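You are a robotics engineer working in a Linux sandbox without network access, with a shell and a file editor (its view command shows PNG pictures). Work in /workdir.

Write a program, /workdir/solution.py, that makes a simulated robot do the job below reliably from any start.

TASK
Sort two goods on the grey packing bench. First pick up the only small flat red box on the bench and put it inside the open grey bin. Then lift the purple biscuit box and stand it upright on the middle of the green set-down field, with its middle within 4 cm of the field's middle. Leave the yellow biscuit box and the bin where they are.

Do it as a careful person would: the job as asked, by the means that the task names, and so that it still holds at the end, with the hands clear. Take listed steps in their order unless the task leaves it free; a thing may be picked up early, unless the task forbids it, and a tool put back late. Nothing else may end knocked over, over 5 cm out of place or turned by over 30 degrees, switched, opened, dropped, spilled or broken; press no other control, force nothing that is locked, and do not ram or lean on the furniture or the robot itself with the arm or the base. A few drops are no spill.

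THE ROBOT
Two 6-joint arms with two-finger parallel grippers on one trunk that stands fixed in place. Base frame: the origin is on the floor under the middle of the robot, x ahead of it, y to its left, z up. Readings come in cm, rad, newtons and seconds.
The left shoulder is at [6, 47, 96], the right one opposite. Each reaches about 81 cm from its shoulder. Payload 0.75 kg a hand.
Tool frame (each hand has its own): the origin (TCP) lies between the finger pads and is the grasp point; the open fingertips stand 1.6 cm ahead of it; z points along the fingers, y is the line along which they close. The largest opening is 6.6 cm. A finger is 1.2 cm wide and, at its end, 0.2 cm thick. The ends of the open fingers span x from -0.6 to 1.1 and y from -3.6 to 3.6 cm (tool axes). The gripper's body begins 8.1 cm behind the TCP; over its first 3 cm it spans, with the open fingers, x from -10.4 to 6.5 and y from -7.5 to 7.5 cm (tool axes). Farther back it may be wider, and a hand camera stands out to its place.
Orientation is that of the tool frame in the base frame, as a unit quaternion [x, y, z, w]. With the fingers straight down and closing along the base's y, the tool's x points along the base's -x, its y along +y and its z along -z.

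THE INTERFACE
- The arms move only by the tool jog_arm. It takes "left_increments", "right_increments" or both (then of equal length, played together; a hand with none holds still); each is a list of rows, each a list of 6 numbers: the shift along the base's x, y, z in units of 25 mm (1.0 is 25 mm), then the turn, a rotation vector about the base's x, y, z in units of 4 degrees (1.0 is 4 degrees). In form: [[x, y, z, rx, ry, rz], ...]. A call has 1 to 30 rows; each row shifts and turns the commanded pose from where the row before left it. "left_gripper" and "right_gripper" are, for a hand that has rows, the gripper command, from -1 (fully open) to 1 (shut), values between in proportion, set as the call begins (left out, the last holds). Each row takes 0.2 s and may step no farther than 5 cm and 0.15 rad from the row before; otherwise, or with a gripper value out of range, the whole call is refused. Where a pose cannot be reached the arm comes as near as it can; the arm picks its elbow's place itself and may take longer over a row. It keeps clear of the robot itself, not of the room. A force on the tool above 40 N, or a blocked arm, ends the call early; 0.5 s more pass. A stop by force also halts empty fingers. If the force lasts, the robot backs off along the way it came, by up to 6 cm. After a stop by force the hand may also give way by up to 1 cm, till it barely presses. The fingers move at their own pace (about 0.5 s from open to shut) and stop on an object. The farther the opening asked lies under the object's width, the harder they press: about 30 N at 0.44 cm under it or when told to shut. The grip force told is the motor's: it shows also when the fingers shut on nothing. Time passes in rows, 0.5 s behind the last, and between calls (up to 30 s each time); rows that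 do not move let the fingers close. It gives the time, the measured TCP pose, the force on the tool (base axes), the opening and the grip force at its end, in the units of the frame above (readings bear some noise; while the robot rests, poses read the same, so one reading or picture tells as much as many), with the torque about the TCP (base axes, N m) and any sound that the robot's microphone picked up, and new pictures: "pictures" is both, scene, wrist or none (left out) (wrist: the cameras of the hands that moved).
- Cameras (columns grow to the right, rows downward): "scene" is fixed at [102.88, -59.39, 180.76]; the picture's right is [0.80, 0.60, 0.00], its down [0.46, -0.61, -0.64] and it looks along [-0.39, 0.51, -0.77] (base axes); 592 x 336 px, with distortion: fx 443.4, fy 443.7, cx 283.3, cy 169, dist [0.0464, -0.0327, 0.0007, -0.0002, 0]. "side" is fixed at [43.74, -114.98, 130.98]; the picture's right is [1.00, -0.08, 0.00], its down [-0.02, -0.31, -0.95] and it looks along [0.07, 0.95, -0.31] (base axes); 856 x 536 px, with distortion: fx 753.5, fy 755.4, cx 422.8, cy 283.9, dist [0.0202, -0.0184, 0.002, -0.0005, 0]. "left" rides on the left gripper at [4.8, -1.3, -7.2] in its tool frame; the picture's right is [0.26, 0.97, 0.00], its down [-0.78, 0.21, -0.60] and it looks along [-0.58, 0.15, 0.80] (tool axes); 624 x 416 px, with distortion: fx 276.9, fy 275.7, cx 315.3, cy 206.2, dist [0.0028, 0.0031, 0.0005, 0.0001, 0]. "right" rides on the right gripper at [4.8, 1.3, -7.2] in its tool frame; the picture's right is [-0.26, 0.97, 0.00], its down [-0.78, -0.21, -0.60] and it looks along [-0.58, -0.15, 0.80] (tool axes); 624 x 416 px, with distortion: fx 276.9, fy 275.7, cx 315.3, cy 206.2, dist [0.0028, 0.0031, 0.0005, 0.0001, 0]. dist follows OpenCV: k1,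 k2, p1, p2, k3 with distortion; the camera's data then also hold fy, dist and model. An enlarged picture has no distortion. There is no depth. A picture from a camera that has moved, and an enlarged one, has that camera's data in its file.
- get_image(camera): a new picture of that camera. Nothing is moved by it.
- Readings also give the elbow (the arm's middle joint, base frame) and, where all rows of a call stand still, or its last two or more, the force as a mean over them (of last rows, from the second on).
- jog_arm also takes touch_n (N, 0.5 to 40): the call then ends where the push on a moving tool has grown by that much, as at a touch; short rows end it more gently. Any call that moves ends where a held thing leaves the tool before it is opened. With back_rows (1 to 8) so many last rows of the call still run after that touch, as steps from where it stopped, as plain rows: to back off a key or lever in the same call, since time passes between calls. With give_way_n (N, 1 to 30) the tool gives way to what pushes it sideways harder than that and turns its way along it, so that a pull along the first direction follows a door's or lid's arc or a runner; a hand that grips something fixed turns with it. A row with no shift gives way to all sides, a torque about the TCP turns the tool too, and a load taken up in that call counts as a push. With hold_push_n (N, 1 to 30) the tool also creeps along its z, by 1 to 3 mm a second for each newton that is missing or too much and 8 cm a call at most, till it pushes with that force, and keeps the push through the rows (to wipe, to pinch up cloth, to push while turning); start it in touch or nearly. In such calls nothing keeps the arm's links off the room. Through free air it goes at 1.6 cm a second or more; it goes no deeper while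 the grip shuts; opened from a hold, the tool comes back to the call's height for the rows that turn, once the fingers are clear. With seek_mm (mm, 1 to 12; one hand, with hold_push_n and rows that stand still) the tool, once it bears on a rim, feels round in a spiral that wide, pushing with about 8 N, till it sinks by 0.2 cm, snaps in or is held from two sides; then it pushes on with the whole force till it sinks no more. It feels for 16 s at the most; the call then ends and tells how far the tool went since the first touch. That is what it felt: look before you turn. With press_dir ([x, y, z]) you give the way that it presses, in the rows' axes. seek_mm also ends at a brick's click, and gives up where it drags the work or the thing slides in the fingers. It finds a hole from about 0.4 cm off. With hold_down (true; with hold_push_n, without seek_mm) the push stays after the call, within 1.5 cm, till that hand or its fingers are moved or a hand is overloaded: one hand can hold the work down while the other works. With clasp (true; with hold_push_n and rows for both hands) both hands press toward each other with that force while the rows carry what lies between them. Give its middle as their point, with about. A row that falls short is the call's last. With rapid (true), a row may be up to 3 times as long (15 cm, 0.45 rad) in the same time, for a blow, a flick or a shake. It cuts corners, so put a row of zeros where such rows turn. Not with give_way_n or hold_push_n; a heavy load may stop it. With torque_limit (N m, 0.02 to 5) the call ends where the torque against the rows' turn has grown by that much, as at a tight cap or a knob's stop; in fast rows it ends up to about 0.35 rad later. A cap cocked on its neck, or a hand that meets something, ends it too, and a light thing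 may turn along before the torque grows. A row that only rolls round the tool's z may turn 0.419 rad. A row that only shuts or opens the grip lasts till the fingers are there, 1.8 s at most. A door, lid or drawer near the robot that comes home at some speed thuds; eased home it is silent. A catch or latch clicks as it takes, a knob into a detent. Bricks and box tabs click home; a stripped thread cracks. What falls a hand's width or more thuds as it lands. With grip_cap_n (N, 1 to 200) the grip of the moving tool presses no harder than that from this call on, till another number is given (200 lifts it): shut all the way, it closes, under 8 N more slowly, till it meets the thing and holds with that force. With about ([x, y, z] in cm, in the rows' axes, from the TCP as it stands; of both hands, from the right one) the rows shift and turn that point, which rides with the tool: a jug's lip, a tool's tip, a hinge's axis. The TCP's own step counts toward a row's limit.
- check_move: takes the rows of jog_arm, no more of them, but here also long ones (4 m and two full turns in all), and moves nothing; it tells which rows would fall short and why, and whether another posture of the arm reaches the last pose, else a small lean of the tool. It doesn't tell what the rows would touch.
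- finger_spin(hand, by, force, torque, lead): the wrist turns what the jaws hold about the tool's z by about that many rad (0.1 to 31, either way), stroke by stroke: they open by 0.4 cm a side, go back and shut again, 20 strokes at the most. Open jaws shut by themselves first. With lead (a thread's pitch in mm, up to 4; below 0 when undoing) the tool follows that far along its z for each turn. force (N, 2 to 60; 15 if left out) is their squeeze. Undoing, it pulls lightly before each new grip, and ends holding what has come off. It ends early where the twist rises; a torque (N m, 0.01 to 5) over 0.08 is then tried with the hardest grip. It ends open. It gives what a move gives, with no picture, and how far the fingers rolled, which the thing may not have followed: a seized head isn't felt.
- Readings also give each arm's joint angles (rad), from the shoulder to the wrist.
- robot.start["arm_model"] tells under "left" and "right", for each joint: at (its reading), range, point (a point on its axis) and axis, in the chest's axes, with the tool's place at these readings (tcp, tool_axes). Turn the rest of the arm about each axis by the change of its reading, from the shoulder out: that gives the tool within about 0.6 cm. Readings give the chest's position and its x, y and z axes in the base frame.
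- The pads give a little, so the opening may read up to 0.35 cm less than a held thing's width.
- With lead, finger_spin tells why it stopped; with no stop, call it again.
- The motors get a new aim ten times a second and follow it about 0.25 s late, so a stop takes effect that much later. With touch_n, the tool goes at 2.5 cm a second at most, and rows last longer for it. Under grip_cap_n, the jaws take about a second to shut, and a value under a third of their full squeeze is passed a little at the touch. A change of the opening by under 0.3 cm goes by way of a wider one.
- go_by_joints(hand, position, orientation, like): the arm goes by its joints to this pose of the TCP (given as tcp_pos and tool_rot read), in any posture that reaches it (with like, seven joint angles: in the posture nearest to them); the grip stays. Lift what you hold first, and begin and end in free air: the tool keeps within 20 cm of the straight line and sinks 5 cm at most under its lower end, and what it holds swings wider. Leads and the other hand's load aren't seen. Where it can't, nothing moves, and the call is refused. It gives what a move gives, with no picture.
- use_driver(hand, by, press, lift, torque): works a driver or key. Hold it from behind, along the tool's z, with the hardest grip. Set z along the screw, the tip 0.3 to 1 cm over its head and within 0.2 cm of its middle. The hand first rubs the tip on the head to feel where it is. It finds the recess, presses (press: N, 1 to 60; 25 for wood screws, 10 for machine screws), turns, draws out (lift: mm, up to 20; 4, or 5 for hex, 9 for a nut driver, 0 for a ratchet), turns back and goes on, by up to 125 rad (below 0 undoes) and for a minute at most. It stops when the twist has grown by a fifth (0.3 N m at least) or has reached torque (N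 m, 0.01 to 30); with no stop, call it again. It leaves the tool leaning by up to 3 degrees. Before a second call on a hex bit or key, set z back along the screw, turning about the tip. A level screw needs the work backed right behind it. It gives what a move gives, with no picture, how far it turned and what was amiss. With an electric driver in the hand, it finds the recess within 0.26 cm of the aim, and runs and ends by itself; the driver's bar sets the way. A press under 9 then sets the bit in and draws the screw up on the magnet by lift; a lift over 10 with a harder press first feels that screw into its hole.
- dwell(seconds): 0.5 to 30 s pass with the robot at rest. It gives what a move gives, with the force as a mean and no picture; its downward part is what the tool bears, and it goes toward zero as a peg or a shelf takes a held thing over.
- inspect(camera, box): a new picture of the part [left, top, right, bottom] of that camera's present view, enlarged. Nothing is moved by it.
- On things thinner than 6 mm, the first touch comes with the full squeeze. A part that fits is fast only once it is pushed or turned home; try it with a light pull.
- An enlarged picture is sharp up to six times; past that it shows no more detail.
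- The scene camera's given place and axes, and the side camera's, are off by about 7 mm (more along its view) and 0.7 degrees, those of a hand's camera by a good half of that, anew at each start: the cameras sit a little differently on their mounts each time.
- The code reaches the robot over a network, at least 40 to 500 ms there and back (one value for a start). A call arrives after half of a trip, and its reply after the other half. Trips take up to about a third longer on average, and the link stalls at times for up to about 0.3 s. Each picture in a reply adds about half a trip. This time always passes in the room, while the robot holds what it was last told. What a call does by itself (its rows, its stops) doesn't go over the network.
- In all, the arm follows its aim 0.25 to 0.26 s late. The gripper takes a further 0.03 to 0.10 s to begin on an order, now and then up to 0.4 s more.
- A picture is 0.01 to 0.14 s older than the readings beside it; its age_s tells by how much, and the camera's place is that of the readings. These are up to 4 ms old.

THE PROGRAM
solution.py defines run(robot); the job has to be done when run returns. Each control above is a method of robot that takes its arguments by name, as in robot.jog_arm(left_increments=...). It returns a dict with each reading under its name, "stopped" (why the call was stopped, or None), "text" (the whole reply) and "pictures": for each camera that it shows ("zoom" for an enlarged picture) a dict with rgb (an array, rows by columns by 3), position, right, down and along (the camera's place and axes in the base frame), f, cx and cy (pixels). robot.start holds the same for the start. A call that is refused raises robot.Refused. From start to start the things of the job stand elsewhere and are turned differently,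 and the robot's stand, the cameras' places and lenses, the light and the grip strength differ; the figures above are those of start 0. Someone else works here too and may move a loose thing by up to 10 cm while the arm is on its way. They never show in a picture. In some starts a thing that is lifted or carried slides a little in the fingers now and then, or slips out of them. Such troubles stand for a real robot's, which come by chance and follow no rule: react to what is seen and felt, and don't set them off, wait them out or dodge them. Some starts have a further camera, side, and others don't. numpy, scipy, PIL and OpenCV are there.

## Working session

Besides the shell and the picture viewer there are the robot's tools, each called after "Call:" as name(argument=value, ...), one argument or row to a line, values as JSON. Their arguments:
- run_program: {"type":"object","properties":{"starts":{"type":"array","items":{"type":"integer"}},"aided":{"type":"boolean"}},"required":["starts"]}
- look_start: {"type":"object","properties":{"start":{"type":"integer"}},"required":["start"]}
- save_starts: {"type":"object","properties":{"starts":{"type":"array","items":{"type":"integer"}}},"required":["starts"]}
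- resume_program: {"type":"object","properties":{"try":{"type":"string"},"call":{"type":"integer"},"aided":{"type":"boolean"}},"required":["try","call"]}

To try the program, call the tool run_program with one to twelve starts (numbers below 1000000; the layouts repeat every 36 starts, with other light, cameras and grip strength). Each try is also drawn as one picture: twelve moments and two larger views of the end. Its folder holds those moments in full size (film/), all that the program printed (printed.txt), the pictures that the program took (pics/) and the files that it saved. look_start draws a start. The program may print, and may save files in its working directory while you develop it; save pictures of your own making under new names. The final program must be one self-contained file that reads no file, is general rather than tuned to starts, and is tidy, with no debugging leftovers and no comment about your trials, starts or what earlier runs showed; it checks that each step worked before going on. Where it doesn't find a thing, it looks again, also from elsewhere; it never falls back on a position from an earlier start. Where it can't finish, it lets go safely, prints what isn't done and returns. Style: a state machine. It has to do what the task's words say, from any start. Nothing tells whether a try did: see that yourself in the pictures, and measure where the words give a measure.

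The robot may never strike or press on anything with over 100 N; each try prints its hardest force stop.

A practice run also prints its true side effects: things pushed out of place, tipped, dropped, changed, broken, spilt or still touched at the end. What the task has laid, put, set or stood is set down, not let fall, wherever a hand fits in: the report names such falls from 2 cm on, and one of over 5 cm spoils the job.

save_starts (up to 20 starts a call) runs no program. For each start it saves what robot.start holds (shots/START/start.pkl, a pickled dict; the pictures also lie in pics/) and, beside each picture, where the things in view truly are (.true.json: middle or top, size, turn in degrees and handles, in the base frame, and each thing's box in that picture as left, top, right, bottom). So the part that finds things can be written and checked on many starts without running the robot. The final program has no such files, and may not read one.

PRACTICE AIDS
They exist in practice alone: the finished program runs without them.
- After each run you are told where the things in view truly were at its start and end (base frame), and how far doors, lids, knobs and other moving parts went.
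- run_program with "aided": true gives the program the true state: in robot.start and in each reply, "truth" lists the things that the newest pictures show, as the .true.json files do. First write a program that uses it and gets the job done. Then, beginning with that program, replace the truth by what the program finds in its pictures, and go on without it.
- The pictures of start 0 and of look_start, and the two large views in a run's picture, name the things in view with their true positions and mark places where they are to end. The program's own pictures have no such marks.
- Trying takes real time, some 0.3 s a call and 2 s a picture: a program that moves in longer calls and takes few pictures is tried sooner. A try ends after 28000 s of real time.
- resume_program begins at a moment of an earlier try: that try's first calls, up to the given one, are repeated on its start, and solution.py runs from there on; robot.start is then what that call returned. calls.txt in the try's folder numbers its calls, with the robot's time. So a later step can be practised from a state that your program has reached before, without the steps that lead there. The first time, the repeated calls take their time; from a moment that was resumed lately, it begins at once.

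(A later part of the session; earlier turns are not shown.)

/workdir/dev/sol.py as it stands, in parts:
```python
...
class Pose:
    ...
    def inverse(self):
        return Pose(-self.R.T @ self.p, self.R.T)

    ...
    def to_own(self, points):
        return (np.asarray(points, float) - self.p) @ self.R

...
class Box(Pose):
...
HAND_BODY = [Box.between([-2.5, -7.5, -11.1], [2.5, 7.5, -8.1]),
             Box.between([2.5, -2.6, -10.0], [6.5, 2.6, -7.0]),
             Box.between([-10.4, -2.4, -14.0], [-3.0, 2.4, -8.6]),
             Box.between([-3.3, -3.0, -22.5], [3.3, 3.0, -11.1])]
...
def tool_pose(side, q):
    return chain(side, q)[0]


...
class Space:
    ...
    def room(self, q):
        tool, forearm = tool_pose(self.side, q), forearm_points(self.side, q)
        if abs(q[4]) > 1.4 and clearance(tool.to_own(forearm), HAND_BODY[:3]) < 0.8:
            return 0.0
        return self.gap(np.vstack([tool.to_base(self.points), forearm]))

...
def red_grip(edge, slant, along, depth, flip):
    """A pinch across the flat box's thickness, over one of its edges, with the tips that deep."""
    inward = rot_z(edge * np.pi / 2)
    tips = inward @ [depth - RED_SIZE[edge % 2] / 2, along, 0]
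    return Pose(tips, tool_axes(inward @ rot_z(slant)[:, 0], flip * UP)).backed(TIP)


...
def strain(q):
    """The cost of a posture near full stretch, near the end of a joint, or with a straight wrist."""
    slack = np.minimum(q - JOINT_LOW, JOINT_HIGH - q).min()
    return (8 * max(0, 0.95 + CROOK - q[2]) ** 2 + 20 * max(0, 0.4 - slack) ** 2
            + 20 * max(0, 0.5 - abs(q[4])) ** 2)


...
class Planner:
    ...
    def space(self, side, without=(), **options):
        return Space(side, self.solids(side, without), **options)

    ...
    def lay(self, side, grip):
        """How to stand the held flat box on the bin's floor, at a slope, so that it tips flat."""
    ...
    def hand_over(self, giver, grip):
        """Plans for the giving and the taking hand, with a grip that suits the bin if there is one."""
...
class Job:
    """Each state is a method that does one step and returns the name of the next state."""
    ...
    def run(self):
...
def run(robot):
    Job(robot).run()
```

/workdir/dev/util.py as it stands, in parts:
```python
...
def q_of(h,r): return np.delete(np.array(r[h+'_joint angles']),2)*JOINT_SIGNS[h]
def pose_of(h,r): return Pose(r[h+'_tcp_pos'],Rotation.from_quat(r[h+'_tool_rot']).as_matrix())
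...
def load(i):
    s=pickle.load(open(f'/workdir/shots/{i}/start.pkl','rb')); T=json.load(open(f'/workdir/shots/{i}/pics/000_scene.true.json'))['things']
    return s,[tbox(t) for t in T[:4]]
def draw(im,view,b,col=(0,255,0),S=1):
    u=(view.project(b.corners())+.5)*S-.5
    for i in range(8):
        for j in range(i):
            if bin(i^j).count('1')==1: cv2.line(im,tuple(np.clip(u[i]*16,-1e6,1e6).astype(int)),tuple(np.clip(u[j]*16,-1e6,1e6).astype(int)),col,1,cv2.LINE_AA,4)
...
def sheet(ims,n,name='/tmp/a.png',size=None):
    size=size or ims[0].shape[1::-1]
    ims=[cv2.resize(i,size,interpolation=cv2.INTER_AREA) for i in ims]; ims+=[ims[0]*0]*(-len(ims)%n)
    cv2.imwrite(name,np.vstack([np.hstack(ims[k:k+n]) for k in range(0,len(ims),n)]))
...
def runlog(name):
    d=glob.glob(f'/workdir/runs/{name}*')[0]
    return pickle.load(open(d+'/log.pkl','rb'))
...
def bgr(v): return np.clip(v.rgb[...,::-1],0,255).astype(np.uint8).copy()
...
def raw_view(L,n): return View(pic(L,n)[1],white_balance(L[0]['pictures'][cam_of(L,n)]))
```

```bash
cd /workdir && grep -n "STATE" runs/013_start9/trace.txt | head -14; awk '/STATE grip_biscuit/{c++} c>=1 && c<=2' runs/013_start9/trace.txt | cut -c1-190 | head -120
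```

```text
3:STATE survey #2 t=2
9:STATE pinch_red #8 t=11
19:STATE route_red #20 t=43
22:STATE pass_red #22 t=43
36:STATE route_red #38 t=75
39:STATE lay_red #40 t=75
76:STATE survey #77 t=117
80:STATE grip_biscuit #85 t=123
103:STATE stand_biscuit #107 t=175
127:STATE survey #128 t=196
131:STATE grip_biscuit #134 t=203
155:STATE recover #155 t=233
160:STATE survey #161 t=247
163:STATE grip_biscuit #165 t=247
STATE grip_biscuit #85 t=123
   #87 156 l n34 at [49.16 -0.43 98.8 ] err [ 0.11 -0.3   0.27] dq [ -2   5 -14   0  -4   2] way -+-+-+ F [4.0, -4.6, 5.4] o 6.56
  refit #88 left ['biscuit'] [51.9  -1.38 81.66] yaw -32 tilt 0.6 d [-0.1   0.51 -0.34] match [1.] [88] mount [ 0.21 -0.22 -0.36]
  reframe scene [-0.13  0.53 -0.34] now [-0.28 -1.51  0.  ]
  compare_cameras #89 [0.99] [110]
   #90 160 l n11 at [46.17  2.05 89.82] err [-0.13 -0.12 -0.08] dq [-4  1  0  4 -1 -4] way --++-- F [16.3, -19.2, -2.1] o 6.56
   #91 160 l n1 at [46.14  2.23 89.78] err [-0.15  0.06 -0.12] dq [ 0 -1  2 -8  4  6] way +-+-++ F [9.1, -12.8, -5.0] o 6.56
   #92 161 l n1 at [46.48  2.18 90.22] err [0.19 0.   0.32] dq [ 2 -3 -5  1  1 -4] way +--+-- F [0.1, 0.7, -7.6] o 6.56
   #93 162 l n1 at [46.41  2.16 89.96] err [ 0.12 -0.02  0.06] dq [ 2  1 -5 -4  1  3] way -+++-+ F [-0.6, 2.1, 4.0] o 6.56
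  refit #94 left ['biscuit'] [52.39 -0.71 81.63] yaw -31 tilt 1.0 d [ 0.49  0.67 -0.04] match [0.98] [41] mount [ 0.21 -0.22 -0.36]
   #95 163 l n1 at [46.8   2.7  89.76] err [ 0.02 -0.07 -0.13] dq [ 0  4 -3 -4  0  6] way +-+--- F [14.1, -17.9, -2.9] o 6.56
   #96 164 l n1 at [46.79  2.68 89.88] err [ 0.02 -0.08 -0.02] dq [ 0  2 -3 -5  0  6] way +-++-- F [14.0, -17.8, -4.3] o 6.56
  refit #97 left ['biscuit'] [52.4  -0.77 81.69] yaw -30 tilt 0.9 d [ 0.01 -0.06  0.07] match [0.91] [43] mount [ 0.21 -0.22 -0.36]
   #98 165 l n1 at [47.2   2.41 89.58] err [ 0.15 -0.03  0.31] dq [ 1 -2 -6  1  2 -1] way -+-+-- F [-13.6, 17.8, -1.7] o 6.56
   #99 166 l n1 at [47.47  2.27 88.62] err [0.1  0.02 0.02] dq [ 1  1 -2  2  0 -4] way ++-+-+ F [-13.7, 16.1, 1.6] o 6.56
   #100 167 l n1 at [47.63  2.02 87.8 ] err [-0.07 -0.02 -0.12] dq [-1  1  3  2 -3 -5] way ++---+ F [-14.3, 17.1, 2.1] o 6.55
   #101 168 l n1 at [48.04  1.81 87.32] err [ 0.02 -0.04  0.07] dq [-1  0 -2  3  1 -4] way ++---+ F [-14.9, 16.9, 0.5] o 6.54
   #102 168 l n1 at [48.3   1.65 86.48] err [-0.04  0.   -0.1 ] dq [-1  3 -3  1  6  7] way ++---+ F [-15.5, 18.0, 0.9] o 6.54
   #103 169 l n1 at [48.68  1.42 85.97] err [ 0.01 -0.03  0.07] dq [ 1 -3  4 -3 -7  0] way ++---- F [-15.2, 17.8, 1.7] o 6.54
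   #104 170 l n1 at [48.98  1.33 85.15] err [-0.02  0.08 -0.08] dq [-1  1  1  5  2  1] way ++-+++ F [-16.1, 17.7, 0.5] o 6.54
  feel None
   #106 fingers left 0 5.45 27.8
   #107 175 l n7 at [49.16  1.38 89.96] err [ 0.03  0.05 -0.33] dq [ 0  7 -5  3  5  0] way +---++ F [2.4, -3.4, -10.1] o 5.45
STATE stand_biscuit #107 t=175
  hold #108 x [-0.46  0.04  0.41] [ 0.27 -1.1   0.26] [1.] [32] o 5.45
   #109 177 l n6 at [41.89 -4.82 90.88] err [-0.09 -0.1  -0.13] dq [ -1   8 -13  -8  13   5] way -+-++- F [-12.9, 24.8, -3.1] o 5.45
  hold #110 x [-0.02  0.01  0.01] [-0.01 -0.25  0.07] [1.] [32] o 5.45
  reframe scene [ 0.26  1.15 -1.69] now [-0.02 -0.37  0.  ]
  compare_load #111 scene [(0.95, 77), (0.95, 77), (0.94, 77), (0.85, 77), (0.93, 81)]
   #112 180 l n4 at [42.31 -3.5  89.59] err [ 0.07  0.06 -0.43] dq [ 0 11 -9  1 10 -3] way +-++-- F [14.4, -25.4, -3.6] o 5.45
   #113 180 l n1 at [42.18 -3.51 89.73] err [-0.07  0.05 -0.29] dq [ 0  2  4 -4 -2  4] way +-+--+ F [13.7, -25.3, -4.3] o 5.45
   #114 181 l n1 at [42.26 -3.29 89.05] err [ 0.02  0.26 -0.39] dq [  2  -2  17   4 -11  -1] way ++++-- F [2.7, -5.0, 4.7] o 5.45
   #115 182 l n1 at [42.16 -3.67 88.69] err [-0.09 -0.11 -0.18] dq [-3  5 -4  1  2 -2] way -+-+-- F [-12.7, 22.7, -1.8] o 5.45
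   #116 183 l n1 at [42.13 -3.71 88.26] err [-0.12 -0.15 -0.03] dq [-3  0  1  0 -5 -2] way ++++-- F [2.4, -4.9, 4.1] o 5.45
   #117 184 l n1 at [42.17 -3.58 87.61] err [-0.08 -0.02 -0.1 ] dq [ 0  1 -1 -9  1  8] way ++++-- F [-6.3, 8.8, 0.7] o 5.45
   #118 184 l n1 at [42.36 -3.54 87.27] err [0.11 0.02 0.13] dq [ 2  1 -7 -7  7 10] way ++++-- F [1.8, -4.1, 4.9] o 5.45
   #119 185 l n1 at [42.43 -3.51 86.73] err [0.18 0.04 0.18] dq [ 2  0 -6 -1  6  3] way -+++-- F [3.3, -3.8, 5.1] o 5.45
   #120 186 l n1 at [42.2  -3.59 85.97] err [-0.04 -0.03 -0.01] dq [-2  1 -2  2  2 -4] way -+++-- F [3.3, -4.3, 4.4] o 5.45
   #121 187 l n1 at [42.33 -3.64 85.51] err [ 0.09 -0.09  0.11] dq [ 0  2 -7 -1  3  1] way ++++-- F [1.3, -4.5, 5.5] o 5.45
   #122 187 l n1 at [42.34 -3.61 85.16] err [ 0.09 -0.05  0.34] dq [ 0 -6  2  3 -4 -5] way ++++-- F [5.2, -9.7, 6.9] o 5.45
   #123 188 l n1 at [42.33 -3.6  85.01] err [ 0.08 -0.04  0.19] dq [ 0  0 -7 -2  7 -3] way ++--++ F [-12.1, 19.5, 1.8] o 5.45
   #124 189 l n1 at [42.5  -3.77 85.05] err [ 0.25 -0.22  0.8 ] dq [ 0 -8 -7  7 -1 -5] way ++++-- F [3.9, -6.0, 10.1] o 5.45
   #125 190 l n1 at [42.48 -3.7  84.87] err [ 0.23 -0.15  0.62] dq [  0  -8   0  12  -8 -12] way +++-++ F [7.2, -10.7, 11.7] o 5.4
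   #126 191 l n1 at [42.49 -3.72 84.99] err [ 0.01 -0.02  0.12] dq [ 0 -2  0  0  0  0] way +++-++ F [5.5, -7.4, 8.4] o 5.4
  feel 5.076939642142557
   #127 fingers left 6.6 6.58 0.0
   #128 196 l n14 at [39.17 -1.75 90.9 ] err [-0.06 -0.03  0.29] dq [-2 -7  4  3 -3 -5] way --+-+- F [11.9, -20.0, -3.0] o 6.58
STATE survey #128 t=196
   #130 203 l n31 at [ 28.06  53.66 113.65] err [ 0.04 -0.15 -0.06] dq [-5  0  2 -2 -1  0] way +-+-+- F [11.6, 1.7, 8.5] o 6.58
  goods #134 scene {'biscuit': '[45.45 -5.59 82.  ] yaw -30 tilt 0.0'}
  find_bin #134 [51.47 26.25 81.25] yaw 30 tilt 0.0 q 0.78
STATE grip_biscuit #134 t=203
   #135 216 r n27 at [44.44 -4.8  94.72] err [0.04 0.19 0.11] dq [ 2  1 -4 -3 -4 -2] way ++---- F [-17.2, -26.2, -4.9] o 6.58
  refit #136 right ['biscuit'] [45.2  -7.41 81.44] yaw -28 tilt 0.9 d [-0.26 -1.82 -0.56] match [0.82] [63] mount [0.45 0.06 0.06]
  reframe scene [-0.27 -1.81 -0.56] now [-0.28 -2.17  0.  ]
  compare_cameras #137 [0.97] [98]
   #138 219 r n7 at [42.83 -6.03 89.42] err [-0.09  0.02 -0.23] dq [ 2  1  6 -2 -6  6] way +-+--+ F [16.6, 25.4, -1.8] o 6.58
   #139 220 r n1 at [42.84 -5.99 89.53] err [-0.08  0.06 -0.12] dq [ 2  1  2 -1 -3  1] way ---++- F [-1.6, -3.6, -10.3] o 6.58
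   #140 220 r n1 at [42.89 -6.03 89.53] err [-0.04  0.02 -0.12] dq [ 1  1  2 -1 -3 -1] way ---++- F [0.3, 1.7, -9.2] o 6.58
   #141 221 r n1 at [43.02 -6.15 89.64] err [ 0.1 -0.1 -0. ] dq [-5 -1 -1  8 -1 -1] way ---++- F [-1.4, -3.0, -10.6] o 6.58
  refit #142 right ['biscuit'] [45.3  -7.03 80.94] yaw -29 tilt 1.3 d [ 0.1   0.38 -0.5 ] match [0.89] [57] mount [0.46 0.06 0.06]
   #143 222 r n1 at [42.99 -5.67 89.43] err [-0.13 -0.03  0.26] dq [ 2 -8  7 -2  0  0] way ++-+++ F [-14.5, -25.3, -1.5] o 6.58
   #144 223 r n1 at [43.05 -5.51 89.13] err [-0.07  0.13 -0.03] dq [ 2  3 -4  0  1  2] way -+-+++ F [-15.1, -24.1, -1.7] o 6.58
   #145 224 r n1 at [43.17 -5.63 89.1 ] err [ 0.05  0.   -0.06] dq [-2  3 -4  3  1 -2] way --++-- F [15.3, 26.3, -2.4] o 6.58
  refit #146 right ['biscuit'] [45.26 -6.99 80.8 ] yaw -29 tilt 1.7 d [-0.04  0.03 -0.14] match [0.9] [57] mount [0.46 0.06 0.06]
   #147 225 r n1 at [43.5  -5.95 88.34] err [ 0.06 -0.13 -0.02] dq [-2  1  0 -1  3 -1] way -+++-- F [2.6, 5.7, 6.6] o 6.58
   #148 226 r n1 at [43.61 -6.03 87.6 ] err [-0.15 -0.01 -0.09] dq [ 2  2 -1  1  6 -4] way -+++-+ F [-0.8, 1.1, 4.5] o 6.58
   #149 226 r n1 at [44.18 -6.17 87.07] err [0.09 0.04 0.07] dq [-2  1 -5  3  0 -6] way -++--+ F [3.0, 5.6, 5.2] o 6.58
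   #150 227 r n1 at [44.41 -6.45 86.32] err [ 0.   -0.05 -0.01] dq [-2 -3  4  5 -4 -4] way -++--+ F [2.3, 5.3, 4.5] o 6.58
   #151 228 r n1 at [44.63 -6.52 85.46] err [-0.09  0.06 -0.2 ] dq [ 4  4  2 -6 -2 11] way -++--+ F [0.1, 2.3, 5.3] o 6.58
   #152 229 r n1 at [45.06 -6.72 85.1 ] err [0.01 0.06 0.13] dq [-1 -3  0  3 -3 -3] way -+++-- F [3.4, 4.5, 5.4] o 6.58
   #153 230 r n1 at [45.28 -7.01 84.23] err [-0.08 -0.04 -0.07] dq [ 1  0  3 -1  0 -1] way -++--+ F [2.9, 4.8, 5.7] o 6.58
  feel None
   #155 fingers right 0 5.27 30.7
grip_biscuit: the fingers did not close on the purple box
STATE recover #155 t=233
   #158 fingers right 6.6 6.59 0.0
   #159 238 r n7 at [42.95 -5.6  89.46] err [ 0.12 -0.05  0.15] dq [-1 -2 -1 -3  0  2] way +--++- F [-1.1, -2.7, -8.9] o 6.59
   #160 241 r n9 at [42.99 -5.57 97.74] err [0.04 0.03 0.28] dq [ 0 -2 -5 -1  2 -1] way +--++- F [-1.1, -4.3, -9.3] o 6.59
   #161 247 r n27 at [ 28.12 -53.71 113.62] err [ 0.1   0.1  -0.09] dq [ 3  5 -1  3  2  0] way --++++ F [11.6, -2.2, 8.9] o 6.59
STATE survey #161 t=247
  goods #165 scene {'biscuit': '[45.16 -7.5  82.  ] yaw -30 tilt 0.0'}
  find_bin #165 [51.11 24.4  81.25] yaw 29 tilt 0.0 q 0.78
```

View /workdir/runs/013_start9/film.png

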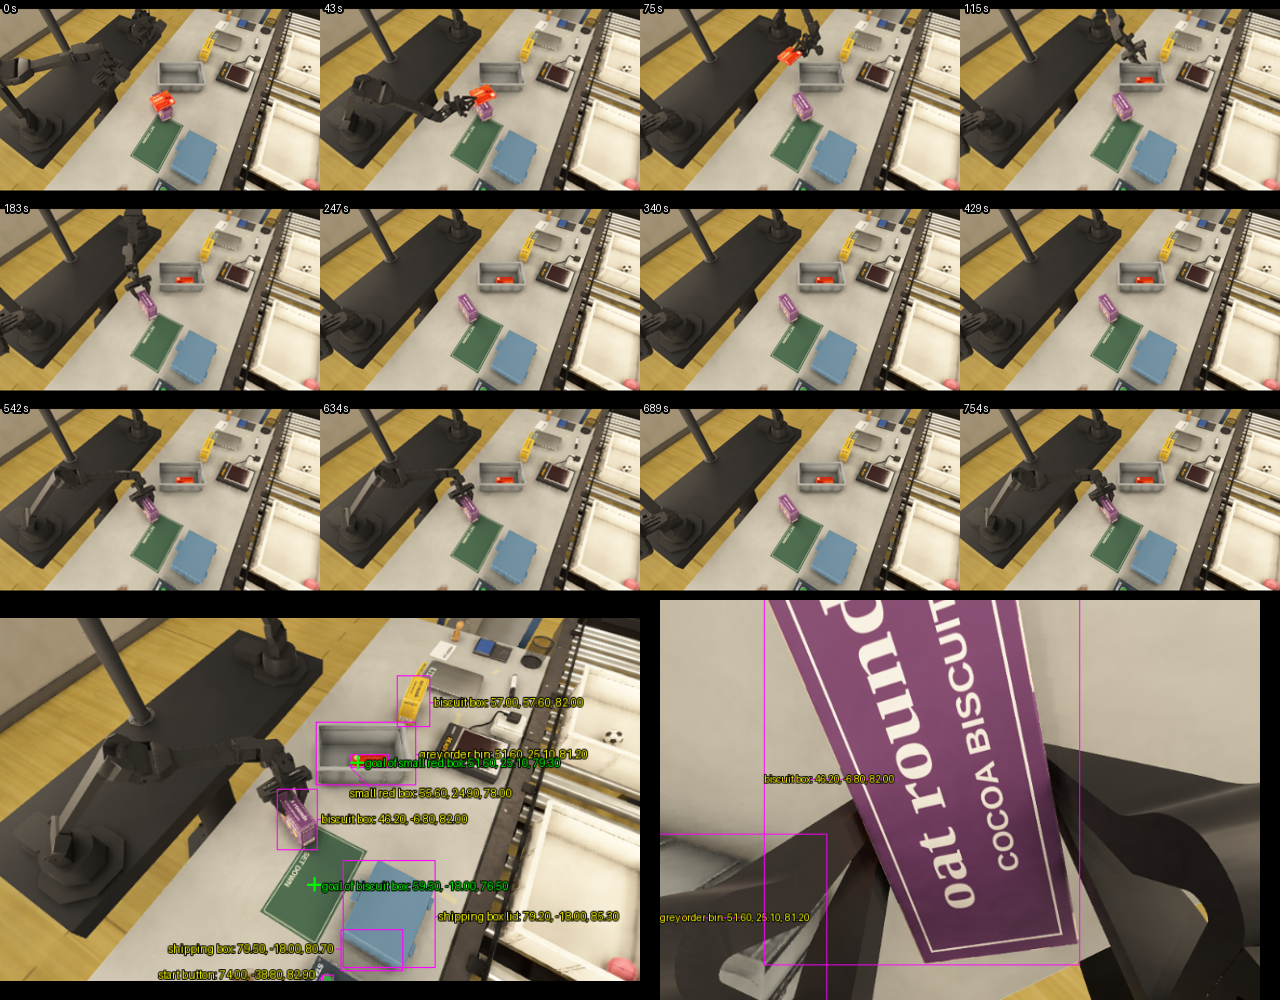

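```bash
cd /workdir && for d in runs/012_* runs/013_*; do echo -n "$(basename $d): "; grep -E "fingers (left|right) 0 " $d/trace.txt | awk '{printf "%s:%s@%s ", substr($3,1,1), $5, $6}' | cut -c1-260; echo; done; grep -E "hold #" runs/013_start*/trace.txt | grep -E "o [456]\." | cut -c1-140 | head -40
```

```text
012_start1: r:1.89@24.1 l:1.89@24.2 r:5.82@23.4 

012_start12: l:1.95@32.3 r:5.77@31.8 

013_start0: r:1.91@29.9 l:1.87@30.1 r:1.88@29.6 l:1.87@29.6 r:1.85@29.9 l:1.86@30.0 r:1.85@29.8 l:1.87@30.4 r:1.87@29.7 l:1.87@30.3 r:1.86@29.5 l:1.83@30.0 r:1.85@30.1 l:1.84@29.5 r:1.86@29.9 l:1.87@29.8 r:1.85@29.6 l:1.86@30.3 r:1.85@29.6 l:1.86@29.7 r:1.85@30.1 l:1.83@3

013_start10: r:1.91@32.7 l:1.87@33.2 r:1.85@32.8 l:1.86@32.5 r:1.86@33.1 l:1.87@33.3 r:1.86@32.6 l:1.83@33.4 r:1.87@32.6 l:1.88@33.0 r:1.85@32.8 l:1.85@32.6 r:1.86@33.2 l:1.86@33.1 r:1.86@33.0 l:1.88@32.8 r:1.86@33.1 l:1.86@33.3 r:1.86@32.9 l:1.86@32.8 r:1.86@33.1 l:1.85@3

013_start11: r:1.94@22.8 l:1.86@21.4 r:5.81@22.2 

013_start13: r:1.89@31.8 l:1.87@32.2 l:5.7@29.4 r:5.62@31.1 

013_start2: r:1.88@32.5 l:1.86@33.1 r:5.67@29.2 

013_start3: r:1.85@33.4 l:1.85@32.9 r:5.5@27.4 

013_start4: r:1.93@24.0 l:1.86@24.1 r:5.84@23.6 

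013_start5: r:1.91@24.8 l:1.89@24.6 r:5.83@24.7 

013_start6: r:1.87@33.0 r:5.71@31.0 

013_start7: r:1.88@32.6 l:1.86@33.5 l:5.75@32.0 r:5.77@32.5 

013_start8: r:1.9@24.1 l:1.89@24.4 r:5.82@23.8 

013_start9: r:1.9@33.0 l:1.85@33.3 l:5.45@27.8 r:5.27@30.7 r:5.18@32.0 r:5.15@32.2 r:5.12@32.0 r:5.13@32.6 r:5.13@32.8 r:5.14@32.5 r:5.11@32.5 r:5.09@33.0 r:5.14@32.5 r:5.11@31.8 r:5.08@32.6 r:5.12@32.4 

runs/013_start11/trace.txt:  hold #90 x [-0.59 -0.02 -0.09] [0.09 0.27 0.12] [1.] [45] o 5.81
runs/013_start11/trace.txt:  hold #92 x [-0.16 -0.01  0.04] [-0.04 -0.01  0.  ] [1.] [45] o 5.81
runs/013_start13/trace.txt:  hold #224 x [-0.37  0.06  0.66] [0.58 0.69 0.33] [0.62] [20] o 5.7
runs/013_start13/trace.txt:  hold #226 x [-0.03  0.01  0.04] [0.01 0.03 0.18] [0.59] [20] o 5.7
runs/013_start13/trace.txt:  hold #263 x [-0.24 -0.02  0.51] [ 0.02  0.13 -0.19] [1.] [45] o 5.58
runs/013_start13/trace.txt:  hold #265 x [-0.07 -0.    0.02] [0.02 0.05 0.  ] [1.] [46] o 5.58
runs/013_start2/trace.txt:  hold #94 x [-0.12 -0.03 -0.03] [-0.83 -1.06 -0.03] [1.] [35] o 5.67
runs/013_start2/trace.txt:  hold #97 x [ 0.03  0.   -0.01] [-0.18 -0.18  0.08] [1.] [34] o 5.67
runs/013_start3/trace.txt:  hold #94 x [-0.19 -0.03  0.03] [-0.16  0.92 -0.25] [0.98] [64] o 5.5
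runs/013_start3/trace.txt:  hold #96 x [ 0.02 -0.02 -0.02] [-0.04  2.16 -0.23] [0.99] [66] o 5.5
runs/013_start4/trace.txt:  hold #142 x [-0.12 -0.03 -0.05] [-0.56 -0.21  0.33] [1.] [42] o 5.84
runs/013_start4/trace.txt:  hold #145 x [0.01 0.   0.01] [-0.17 -0.02 -0.03] [0.98] [42] o 5.84
runs/013_start5/trace.txt:  hold #140 x [ 0.08 -0.02  0.08] [-0.16 -0.26  0.54] [1.] [67] o 5.83
runs/013_start5/trace.txt:  hold #142 x [ 0.01 -0.01 -0.01] [ 0.02 -0.1   0.01] [1.] [67] o 5.83
runs/013_start6/trace.txt:  hold #82 x [-0.14 -0.08  0.3 ] [-0.81  0.01 -0.24] [0.95] [19] o 5.71
runs/013_start6/trace.txt:  hold #85 x [-0.   -0.01  0.  ] [-0.05 -0.12 -0.02] [0.95] [19] o 5.71
runs/013_start7/trace.txt:  hold #112 x [0.1  0.02 0.05] [ 0.3  -0.34  0.94] [0.56] [35] o 5.75
runs/013_start7/trace.txt:  hold #114 x [0.11 0.03 0.08] [0.49 0.02 0.63] [0.39] [24] o 5.75
runs/013_start7/trace.txt:  hold #154 x [ 0.32 -0.    0.23] [-0.98  0.45 -0.16] [1.] [58] o 5.74
runs/013_start7/trace.txt:  hold #156 x [0.04 0.03 0.  ] [-0.2   0.29 -0.02] [1.] [56] o 5.74
runs/013_start8/trace.txt:  hold #101 x [-0.1  -0.   -0.08] [ 0.17 -1.12 -0.06] [1.] [34] o 5.82
runs/013_start8/trace.txt:  hold #104 x [-0.01 -0.   -0.01] [ 0.15 -0.48 -0.05] [0.97] [33] o 5.82
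runs/013_start9/trace.txt:  hold #108 x [-0.46  0.04  0.41] [ 0.27 -1.1   0.26] [1.] [32] o 5.45
runs/013_start9/trace.txt:  hold #110 x [-0.02  0.01  0.01] [-0.01 -0.25  0.07] [1.] [32] o 5.45
```

```bash
cd /workdir && sed -n 1,60p runs/013_start0/trace.txt | grep -v "^   #" | cut -c1-170; echo ======; sed -n 1,60p runs/013_start10/trace.txt | grep -v "^   #" | cut -c1-170; echo =====;  sed -n 1,75p runs/013_start13/trace.txt | grep -v "^   #" | cut -c1-170
```

```text
   swing left [ 0 -1  5  3  1  0]
   swing right [2 6 2 2 6 2]
STATE survey #2 t=2
  goods #8 scene {'biscuit': '[51.09 -4.42 82.  ] yaw -2 tilt 0.0', 'red': '[51.11 -4.43 88.5 ] yaw 88 tilt 0.0'}
  find_bin #8 [69.73 24.82 81.25] yaw 81 tilt 0.0 q 0.93
  find_field #8 [ 63.6 -12.4  76.5] yaw 90 tilt 0.0 q 0.95
STATE pinch_red #8 t=10
  refit #10 right ['red', 'biscuit'] [52.87 -6.54 89.25] yaw 87 tilt 4.6 d [ 1.76 -2.12  0.75] match [1.   0.99] [89, 69] mount [ 0.06 -0.08  0.07]
  reframe scene [ 1.76 -2.11  0.75] now [ 1.76 -2.11  0.  ]
  compare_cameras #11 [0.96 0.98] [81, 98]
  refit #13 right ['red', 'biscuit'] [52.97 -6.63 89.17] yaw 88 tilt 4.9 d [ 0.1  -0.09 -0.09] match [0.98 1.  ] [92, 39] mount [ 0.06 -0.08  0.07]
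STATE route_red #17 t=45
  hold #18 x [ 0.01  0.05 -0.02] [-0.01  0.13  0.  ] [0.96] [72] o 1.91
  find_bin #19 [71.48 22.71 81.25] yaw 79 tilt 0.0 q 0.94
STATE pass_red #19 t=45
  hold #22 x [ 0.01  0.02 -0.02] [-0.12 -0.47 -0.04] [0.92] [69] o 1.9
  refit #24 left ['red'] [ 42.83  14.35 104.3 ] yaw 78 tilt 6.2 d [-1.26  0.4  -1.5 ] match [1.] [98] mount [ 0.37  0.03 -0.57]
  refit #26 left ['red'] [ 42.52  14.37 104.42] yaw 77 tilt 7.3 d [-0.31  0.02  0.12] match [0.99] [98] mount [ 0.37  0.03 -0.57]
STATE route_red #32 t=82
  hold #33 x [-0.16 -0.01  0.02] [-0.33 -0.32  0.29] [0.97] [68] o 1.87
  find_bin #34 [71.48 22.71 81.25] yaw 79 tilt 0.0 q 0.93
STATE pass_red #34 t=82
  hold #36 x [ 0.   -0.    0.02] [-0.01  0.06  0.02] [0.96] [67] o 1.89
  refit #38 right ['red'] [ 44.82  -0.34 107.46] yaw 101 tilt 6.8 d [ 0.87 -0.35  1.7 ] match [1.] [97] mount [ 0.06 -0.08  0.07]
  refit #40 right ['red'] [ 45.15  -0.23 107.34] yaw 102 tilt 7.6 d [ 0.33  0.1  -0.12] match [0.99] [102] mount [ 0.07 -0.08  0.07]
STATE route_red #46 t=114
  hold #47 x [-0.01  0.05  0.07] [-0.19  0.51 -0.06] [0.91] [67] o 1.88
  find_bin #48 [71.48 22.71 81.25] yaw 79 tilt 0.0 q 0.94
STATE pass_red #48 t=114
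  hold #50 x [ 0.01  0.02 -0.03] [-0.08 -0.7  -0.1 ] [0.85] [62] o 1.86
  refit #52 left ['red'] [ 42.6   14.82 104.82] yaw 77 tilt 5.9 d [-1.26  0.68 -1.28] match [1.] [98] mount [ 0.37  0.03 -0.57]
  refit #54 left ['red'] [ 42.39  14.65 105.03] yaw 77 tilt 6.7 d [-0.21 -0.18  0.21] match [0.99] [79] mount [ 0.37  0.03 -0.57]
======
   swing left [ 2 -4  7  2  1  1]
   swing right [0 3 0 6 4 2]
STATE survey #2 t=2
  goods #8 scene {'biscuit': '[ 39.64 -25.16  82.  ] yaw 43 tilt 0.0', 'red': '[ 39.61 -25.27  88.5 ] yaw 133 tilt 0.0'}
  find_bin #8 [63.53 -0.23 81.25] yaw 108 tilt 0.0 q 0.85
  find_field #8 [ 66.8 -27.2  76.5] yaw 90 tilt 0.0 q 0.76
STATE pinch_red #8 t=11
  refit #10 right ['red', 'biscuit'] [ 40.1  -22.48  90.01] yaw 129 tilt 4.6 d [0.49 2.79 1.51] match [0.98 0.88] [47, 22] mount [ 0.09 -0.23 -0.22]
  reframe scene [0.48 2.78 1.51] now [0.48 2.78 0.  ]
  compare_cameras #11 [1.   0.79] [84, 65]
  refit #13 right ['red', 'biscuit'] [ 39.86 -22.64  89.46] yaw 129 tilt 4.3 d [-0.24 -0.16 -0.55] match [1. 1.] [77, 17] mount [ 0.09 -0.23 -0.22]
STATE route_red #17 t=45
  hold #18 x [-0.11 -0.   -0.04] [-0.19  1.8   0.15] [0.89] [51] o 1.91
  find_bin #19 [64.01  2.55 81.25] yaw 108 tilt 0.0 q 0.85
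STATE pass_red #19 t=45
  hold #22 x [-0.09 -0.01  0.02] [-0.34 -1.3  -0.5 ] [1.] [77] o 1.91
  refit #24 left ['red'] [ 43.79   1.92 105.91] yaw 107 tilt 8.4 d [-0.41  1.99 -0.15] match [0.99] [98] mount [ 0.78  0.01 -0.41]
  refit #26 left ['red'] [ 43.81   2.34 105.46] yaw 107 tilt 8.5 d [ 0.02  0.42 -0.45] match [0.99] [103] mount [ 0.78  0.01 -0.41]
STATE route_red #33 t=82
  hold #34 x [ 0.21 -0.01  0.05] [-0.12  0.72  0.1 ] [0.86] [62] o 1.87
  find_bin #35 [63.89  2.93 81.25] yaw 107 tilt 0.0 q 0.84
STATE pass_red #35 t=82
  hold #37 x [-0.01 -0.    0.02] [-0.04 -0.15 -0.2 ] [0.89] [65] o 1.88
  refit #39 right ['red'] [ 37.94  -1.49 107.16] yaw 93 tilt 6.7 d [ 1.01 -1.42  1.38] match [1.] [101] mount [ 0.1  -0.23 -0.22]
  refit #42 right ['red'] [ 37.89  -2.05 106.44] yaw 94 tilt 7.1 d [-0.05 -0.56 -0.72] match [0.98] [102] mount [ 0.1  -0.23 -0.22]
  refit #44 right ['red'] [ 37.85  -2.04 106.42] yaw 94 tilt 7.0 d [-0.04  0.02 -0.02] match [0.96] [78] mount [ 0.1  -0.23 -0.22]
STATE route_red #51 t=116
  hold #52 x [0.   0.01 0.25] [ 0.11 -3.36 -0.11] [0.93] [51] o 1.85
  find_bin #53 [64.01  2.55 81.25] yaw 108 tilt 0.0 q 0.85
STATE pass_red #53 t=116
  hold #55 x [ 0.05 -0.   -0.01] [-0.07  0.58 -0.05] [0.93] [51] o 1.85
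=====
   swing left [2 3 3 4 6 2]
   swing right [ 0 -1  5  3  0  0]
STATE survey #2 t=3
  goods #8 scene {'biscuit': '[29.08  3.78 82.  ] yaw 161 tilt 0.0', 'red': '[28.97  3.81 88.5 ] yaw -109 tilt 0.0'}
  find_bin #8 [39.39 28.39 81.25] yaw 133 tilt 0.0 q 0.89
  find_field #8 [ 54.43 -24.73  76.5 ] yaw 91 tilt 0.0 q 0.99
STATE pinch_red #8 t=13
  refit #10 right ['red', 'biscuit'] [30.11  4.8  89.14] yaw -109 tilt 2.9 d [1.13 0.98 0.64] match [1. 1.] [84, 64] mount [ 0.05 -0.47 -0.33]
  reframe scene [1.14 0.98 0.64] now [1.14 0.98 0.  ]
  compare_cameras #11 [0.98 0.97] [84, 71]
  refit #13 right ['red', 'biscuit'] [29.94  4.95 88.85] yaw -109 tilt 2.9 d [-0.17  0.15 -0.29] match [0.94 0.98] [103, 43] mount [ 0.06 -0.47 -0.33]
STATE route_red #17 t=55
  hold #18 x [-0.11  0.03  0.1 ] [ 0.44 -2.36 -0.08] [0.96] [53] o 1.89
  find_bin #19 [40.53 29.37 81.25] yaw 132 tilt 0.0 q 0.89
STATE pass_red #19 t=55
  hold #21 x [-0.  0.  0.] [ 0.09  0.08 -0.05] [0.91] [49] o 1.89
pass_red: the left hand does not see the red box where it should be
STATE recover #23 t=71
STATE route_red #28 t=85
  hold #29 x [ 0.06 -0.   -0.02] [ 0.01  0.76 -0.04] [0.89] [48] o 1.89
  find_bin #30 [40.53 29.37 81.25] yaw 132 tilt 0.0 q 0.89
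STATE pass_red #30 t=85
  hold #31 x [-0.   -0.   -0.01] [ 0.   -0.08  0.01] [0.91] [50] o 1.89
pass_red: the left hand does not see the red box where it should be
STATE recover #33 t=99
STATE route_red #38 t=113
  hold #39 x [-0.04 -0.    0.01] [-0.02 -0.66 -0.06] [0.92] [49] o 1.89
  find_bin #40 [40.53 29.37 81.25] yaw 132 tilt 0.0 q 0.89
STATE pass_red #40 t=113
  hold #42 x [ 0.02 -0.   -0.  ] [-0.01  0.28 -0.08] [0.92] [49] o 1.89
  refit #44 left ['red'] [36.14  0.79 96.05] yaw -119 tilt 1.2 d [-0.84  0.78 -3.8 ] match [0.6] [55] mount [-0.24  0.38 -0.07]
pass_red: the left hand does not see the red box where it should be
STATE recover #46 t=133
STATE route_red #51 t=147
  hold #52 x [-0.02 -0.    0.01] [-0.05 -0.27  0.01] [0.94] [51] o 1.89
  find_bin #53 [40.53 29.37 81.25] yaw 132 tilt 0.0 q 0.90
STATE pass_red #53 t=147
  hold #55 x [-0.01  0.   -0.  ] [ 0.02 -0.24  0.02] [0.92] [49] o 1.89
pass_red: the left hand does not see the red box where it should be
STATE recover #57 t=162
STATE route_red #62 t=176
  hold #63 x [ 0.02 -0.    0.  ] [-0.    0.28 -0.01] [0.94] [50] o 1.89
  find_bin #64 [40.53 29.37 81.25] yaw 132 tilt 0.0 q 0.89
STATE pass_red #64 t=176
  hold #66 x [-0.05 -0.   -0.  ] [ 0.06 -0.53 -0.  ] [0.91] [49] o 1.89
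  refit #68 left ['red'] [ 28.44   1.13 102.61] yaw -120 tilt 1.0 d [-1.44  1.04 -3.45] match [0.65] [61] mount [-0.24  0.38 -0.07]
```

```bash
cd /workdir && cat > /tmp/t.py <<'E'
import sys; sys.path.insert(0,'/workdir/dev')
from util import *
L=runlog('013_start13')
ims=[bgr(raw_view(L,n)) for n in (23,33,44,46,57,68)]
sheet(ims,3,size=(480,320))
E
python /tmp/t.py; grep -E "^   #(2[0-3]|4[1-6]) " runs/013_start13/trace.txt | cut -c1-150
```

```text
   #20 65 r n6 at [27.69 -4.91 99.57] err [-0.13 -0.04 -0.37] dq [1 6 5 0 4 3] way +-++-+ F [8.2, 7.8, -12.0] o 1.89
   #22 71 l n20 at [ 37.44  13.17 104.37] err [-0.04 -0.11 -0.08] dq [-3  0 -5  9 -5 -3] way -+---+ F [-14.5, 7.5, 1.6] o 6.59
   #41 123 r n6 at [34.86 -4.86 99.83] err [ 0.03 -0.01 -0.11] dq [ -4   1  -4 -15  -5  16] way -+---+ F [-8.7, -8.0, 2.0] o 1.89
   #43 129 l n21 at [ 44.73  13.2  104.56] err [ 0.22 -0.18 -0.15] dq [ -2   7 -12   3  -7   1] way -+---+ F [-13.7, 4.9, 1.7] o 6.59
   #45 133 l n12 at [40.2   8.2  95.78] err [-0.12 -0.16 -0.17] dq [-4  3 -2  2 -3 -4] way -++--+ F [4.8, -1.2, 3.9] o 6.59
```

View /tmp/a.png

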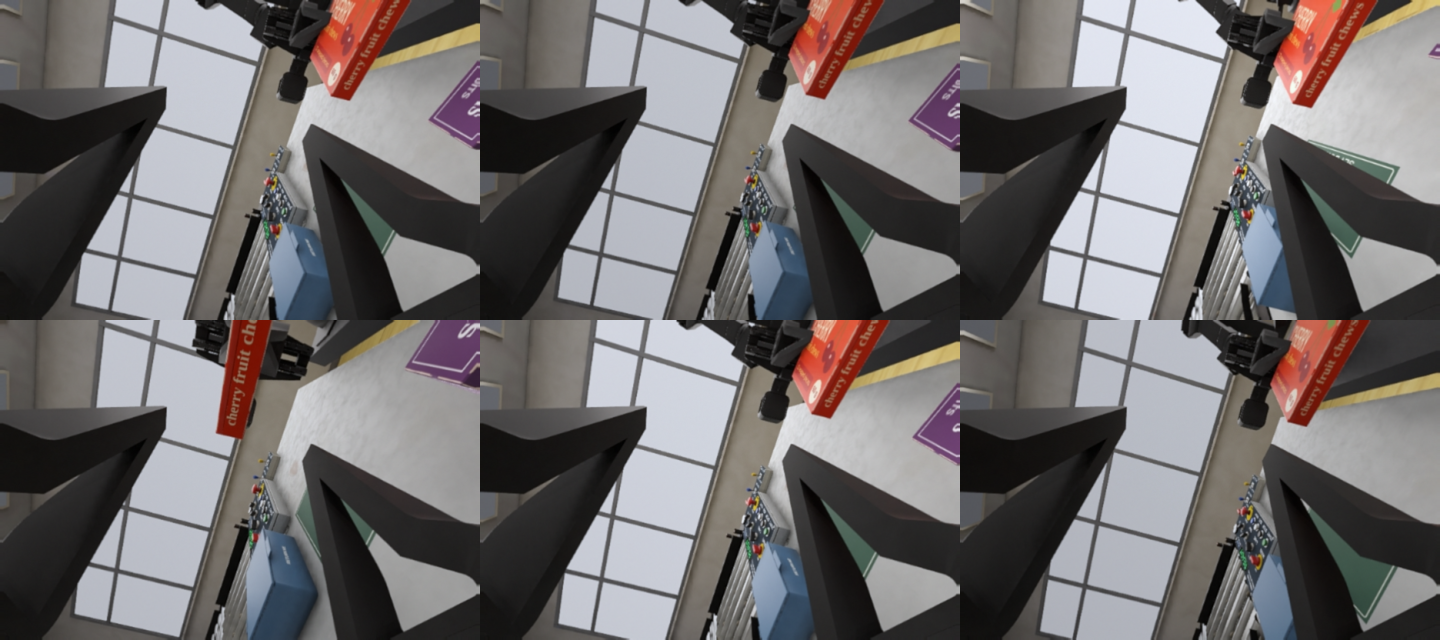

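```bash
cd /workdir && cat > /tmp/t.py <<'E'
import sys; sys.path.insert(0,'/workdir/dev')
from util import *
L=runlog('013_start13')
s=L[0]
def last(n,h):
    for k in range(n-1,-1,-1):
        r=L[1][k][2]
        if isinstance(r,dict) and h+'_tcp_pos' in r: return r
for n in (23,44,46):
    r=last(n,'left')
    pl,pr=pose_of('left',r),pose_of('right',r)
    print(n,'left',pl.p.round(1),'z',pl.R[:,2].round(2),'x',pl.R[:,0].round(2),'| right',pr.p.round(1),'z',pr.R[:,2].round(2),'x',pr.R[:,0].round(2), q_of('left',r), q_of('right',r))
ims=[]
for n in (18,21,23,44,46):
    v=raw_view(L,n); im=bgr(v); r=last(n,'left'); pr=pose_of('right',r)
    draw(im,v,pr@Box([0,0,0],np.eye(3),[2,2,3.2]))
    for b in HAND_BODY: draw(im,v,pr@b,(255,255,0))
    ims.append(im)
sheet(ims,3,size=(480,320))
E
python /tmp/t.py
```

```text
23 left [ 37.5  13.2 104.4] z [-0.5  -0.87 -0.  ] x [-0.87  0.5   0.  ] | right [27.6 -5.  99.6] z [0.22 0.98 0.  ] x [-0.98  0.22  0.01] [-0.379  0.473  1.644 -1.494  1.693  0.548] [ 0.915  0.188  2.354  2.628  1.035 -1.281]
44 left [ 44.7  13.2 104.6] z [-0.49 -0.87  0.  ] x [-0.87  0.49 -0.  ] | right [35.  -4.8 99.9] z [0.22 0.98 0.  ] x [-0.98  0.22  0.01] [-0.325  0.672  1.283 -1.503  1.742  0.393] [ 0.742  0.297  2.155  2.407  1.025 -1.122]
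46 left [40.2  8.2 95.8] z [-0.48 -0.87  0.01] x [-0.87  0.48 -0.01] | right [35.1 -4.8 99.8] z [0.22 0.98 0.  ] x [-0.98  0.22  0.01] [-0.452  0.756  1.463 -1.543  1.62   0.661] [ 0.742  0.297  2.155  2.407  1.025 -1.122]
```

View /tmp/a.png

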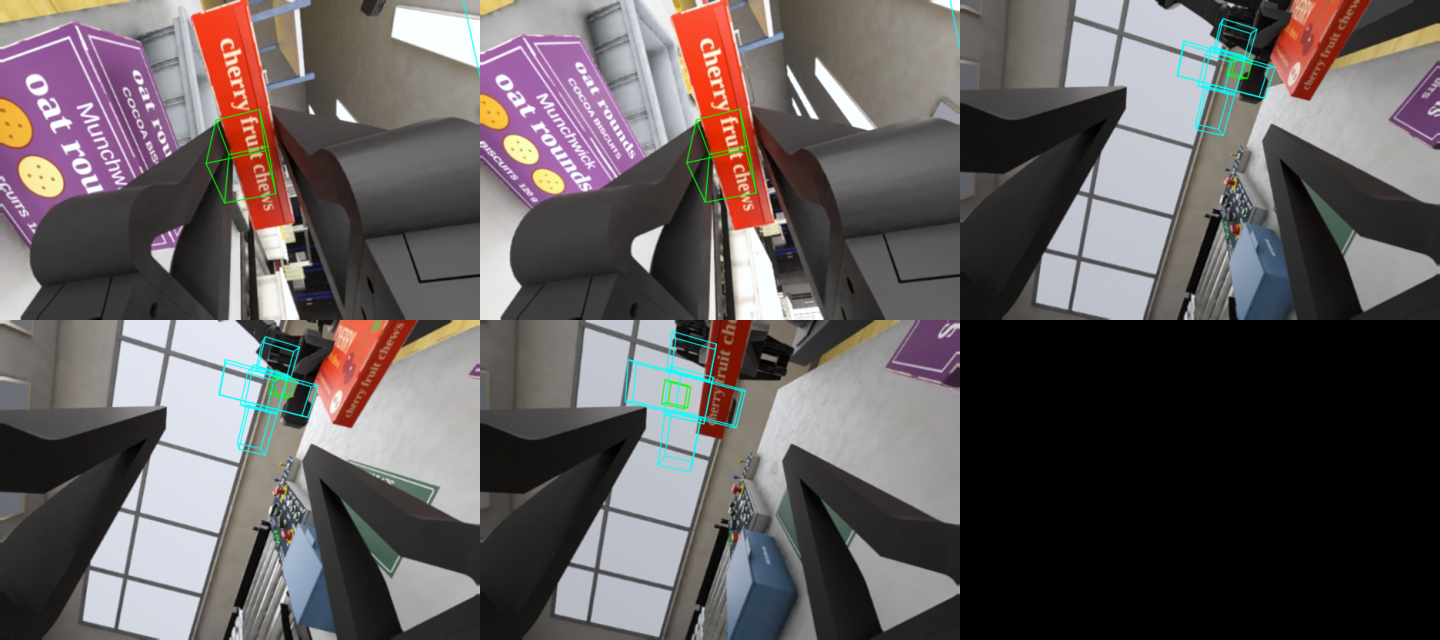

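```bash
cd /workdir && cp dev/sol.py dev/sol013.py && cat > dev/replay.py <<'E'
import sys,pickle,glob,importlib; sys.path.insert(0,'/workdir/dev')
import numpy as np
np.set_printoptions(precision=2,suppress=True,linewidth=200)
class Stop(BaseException): pass
class Fake:
    class Refused(Exception): pass
    def __init__(s,L,upto): s.start,s.log=L; s.n=0; s.upto=upto
    def __getattr__(s,k):
        def call(**kw):
            if s.n>=min(s.upto,len(s.log)): s.next=(k,kw); raise Stop()
            name,args,r=s.log[s.n]; s.n+=1
            assert name==k,(s.n,name,k)
            if isinstance(r,str): raise s.Refused(r)
            return r
        return call
def replay(name,upto,mod):
    L=pickle.load(open(glob.glob(f'/workdir/runs/{name}')[0]+'/log.pkl','rb'))
    m=importlib.import_module(mod); job=m.Job(Fake(L,upto))
    try: job.run()
    except Stop: pass
    return m,job,L
E
cat > /tmp/t.py <<'E'
import sys; sys.path.insert(0,'/workdir/dev')
from replay import *
import time
for name,n in (('013_start0',34),('013_start10',35)):
    m,job,L=replay(name,n,'sol013')
    P=job.planner; side=job.held.side; grip=job.held.load.inverse()
    print(name,side,'grip',grip.p,grip.R[:,2],grip.R[:,1],'bin',job.things['bin'].p,np.degrees(job.things['bin'].yaw))
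    own=P.lay(side,grip); print(' own',own and own.cost)
    pl=P.hand_over(side,grip); print(' ho',pl and (pl[0].cost,pl[1].cost))
    for sd in ('left','right'):
      for edge in (0,1):
        for flip in (1,-1):
            row=[]
            for sl in (-40,-25,-12,0,12,25,40):
                l=P.lay(sd,m.red_grip(edge,np.radians(sl),0,3.0,flip)); row.append(l.cost if l else np.inf)
            print(' ',sd,edge,flip,np.array(row))
    if own: 
        t=m.tool_pose(side,own.q); print(' q',own.q,'tool',t.p,t.R[:,2],'strain',m.strain(own.q),'room',P.space(side,['red','arm'],opening=m.RED_RELEASE).room(own.q), 'box',job.things['bin'].to_own(own.box.p))
E
time python /tmp/t.py
```

```text
013_start0 left grip [ 4.37  0.14 -0.04] [-1.    0.01  0.01] [-0.01  0.01 -1.  ] bin [71.48 22.71 81.25] 81.0
 own None
 ho (np.float64(0.1014988207471676), np.float64(20.386555857412354))
  left 0 1 [ inf  inf  inf  inf  inf  inf 4.86]
  left 0 -1 [4.64  inf  inf  inf  inf  inf  inf]
  left 1 1 [inf inf inf inf inf inf inf]
  left 1 -1 [inf inf inf inf inf inf inf]
  right 0 1 [inf inf inf inf inf inf inf]
  right 0 -1 [inf inf inf inf inf inf inf]
  right 1 1 [inf inf inf inf inf inf inf]
  right 1 -1 [inf inf inf inf inf inf inf]
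013_start10 left grip [ 4.4  -0.15 -0.02] [-1.   -0.01  0.  ] [-0.  0. -1.] bin [64.01  2.55 81.25] 108.0
 own None
 ho (np.float64(0.047478934909196746), np.float64(20.324787349817253))
  left 0 1 [ inf  inf  inf  inf  inf  inf 6.57]
  left 0 -1 [6.27  inf  inf  inf  inf  inf  inf]
  left 1 1 [inf inf inf inf inf inf inf]
  left 1 -1 [inf inf inf inf inf inf inf]
  right 0 1 [inf inf inf inf inf inf inf]
  right 0 -1 [inf inf inf inf inf inf inf]
  right 1 1 [inf inf inf inf inf inf inf]
  right 1 -1 [inf inf inf inf inf inf inf]
real	1m41.602s
user	1m32.145s
sys	0m2.182s
```

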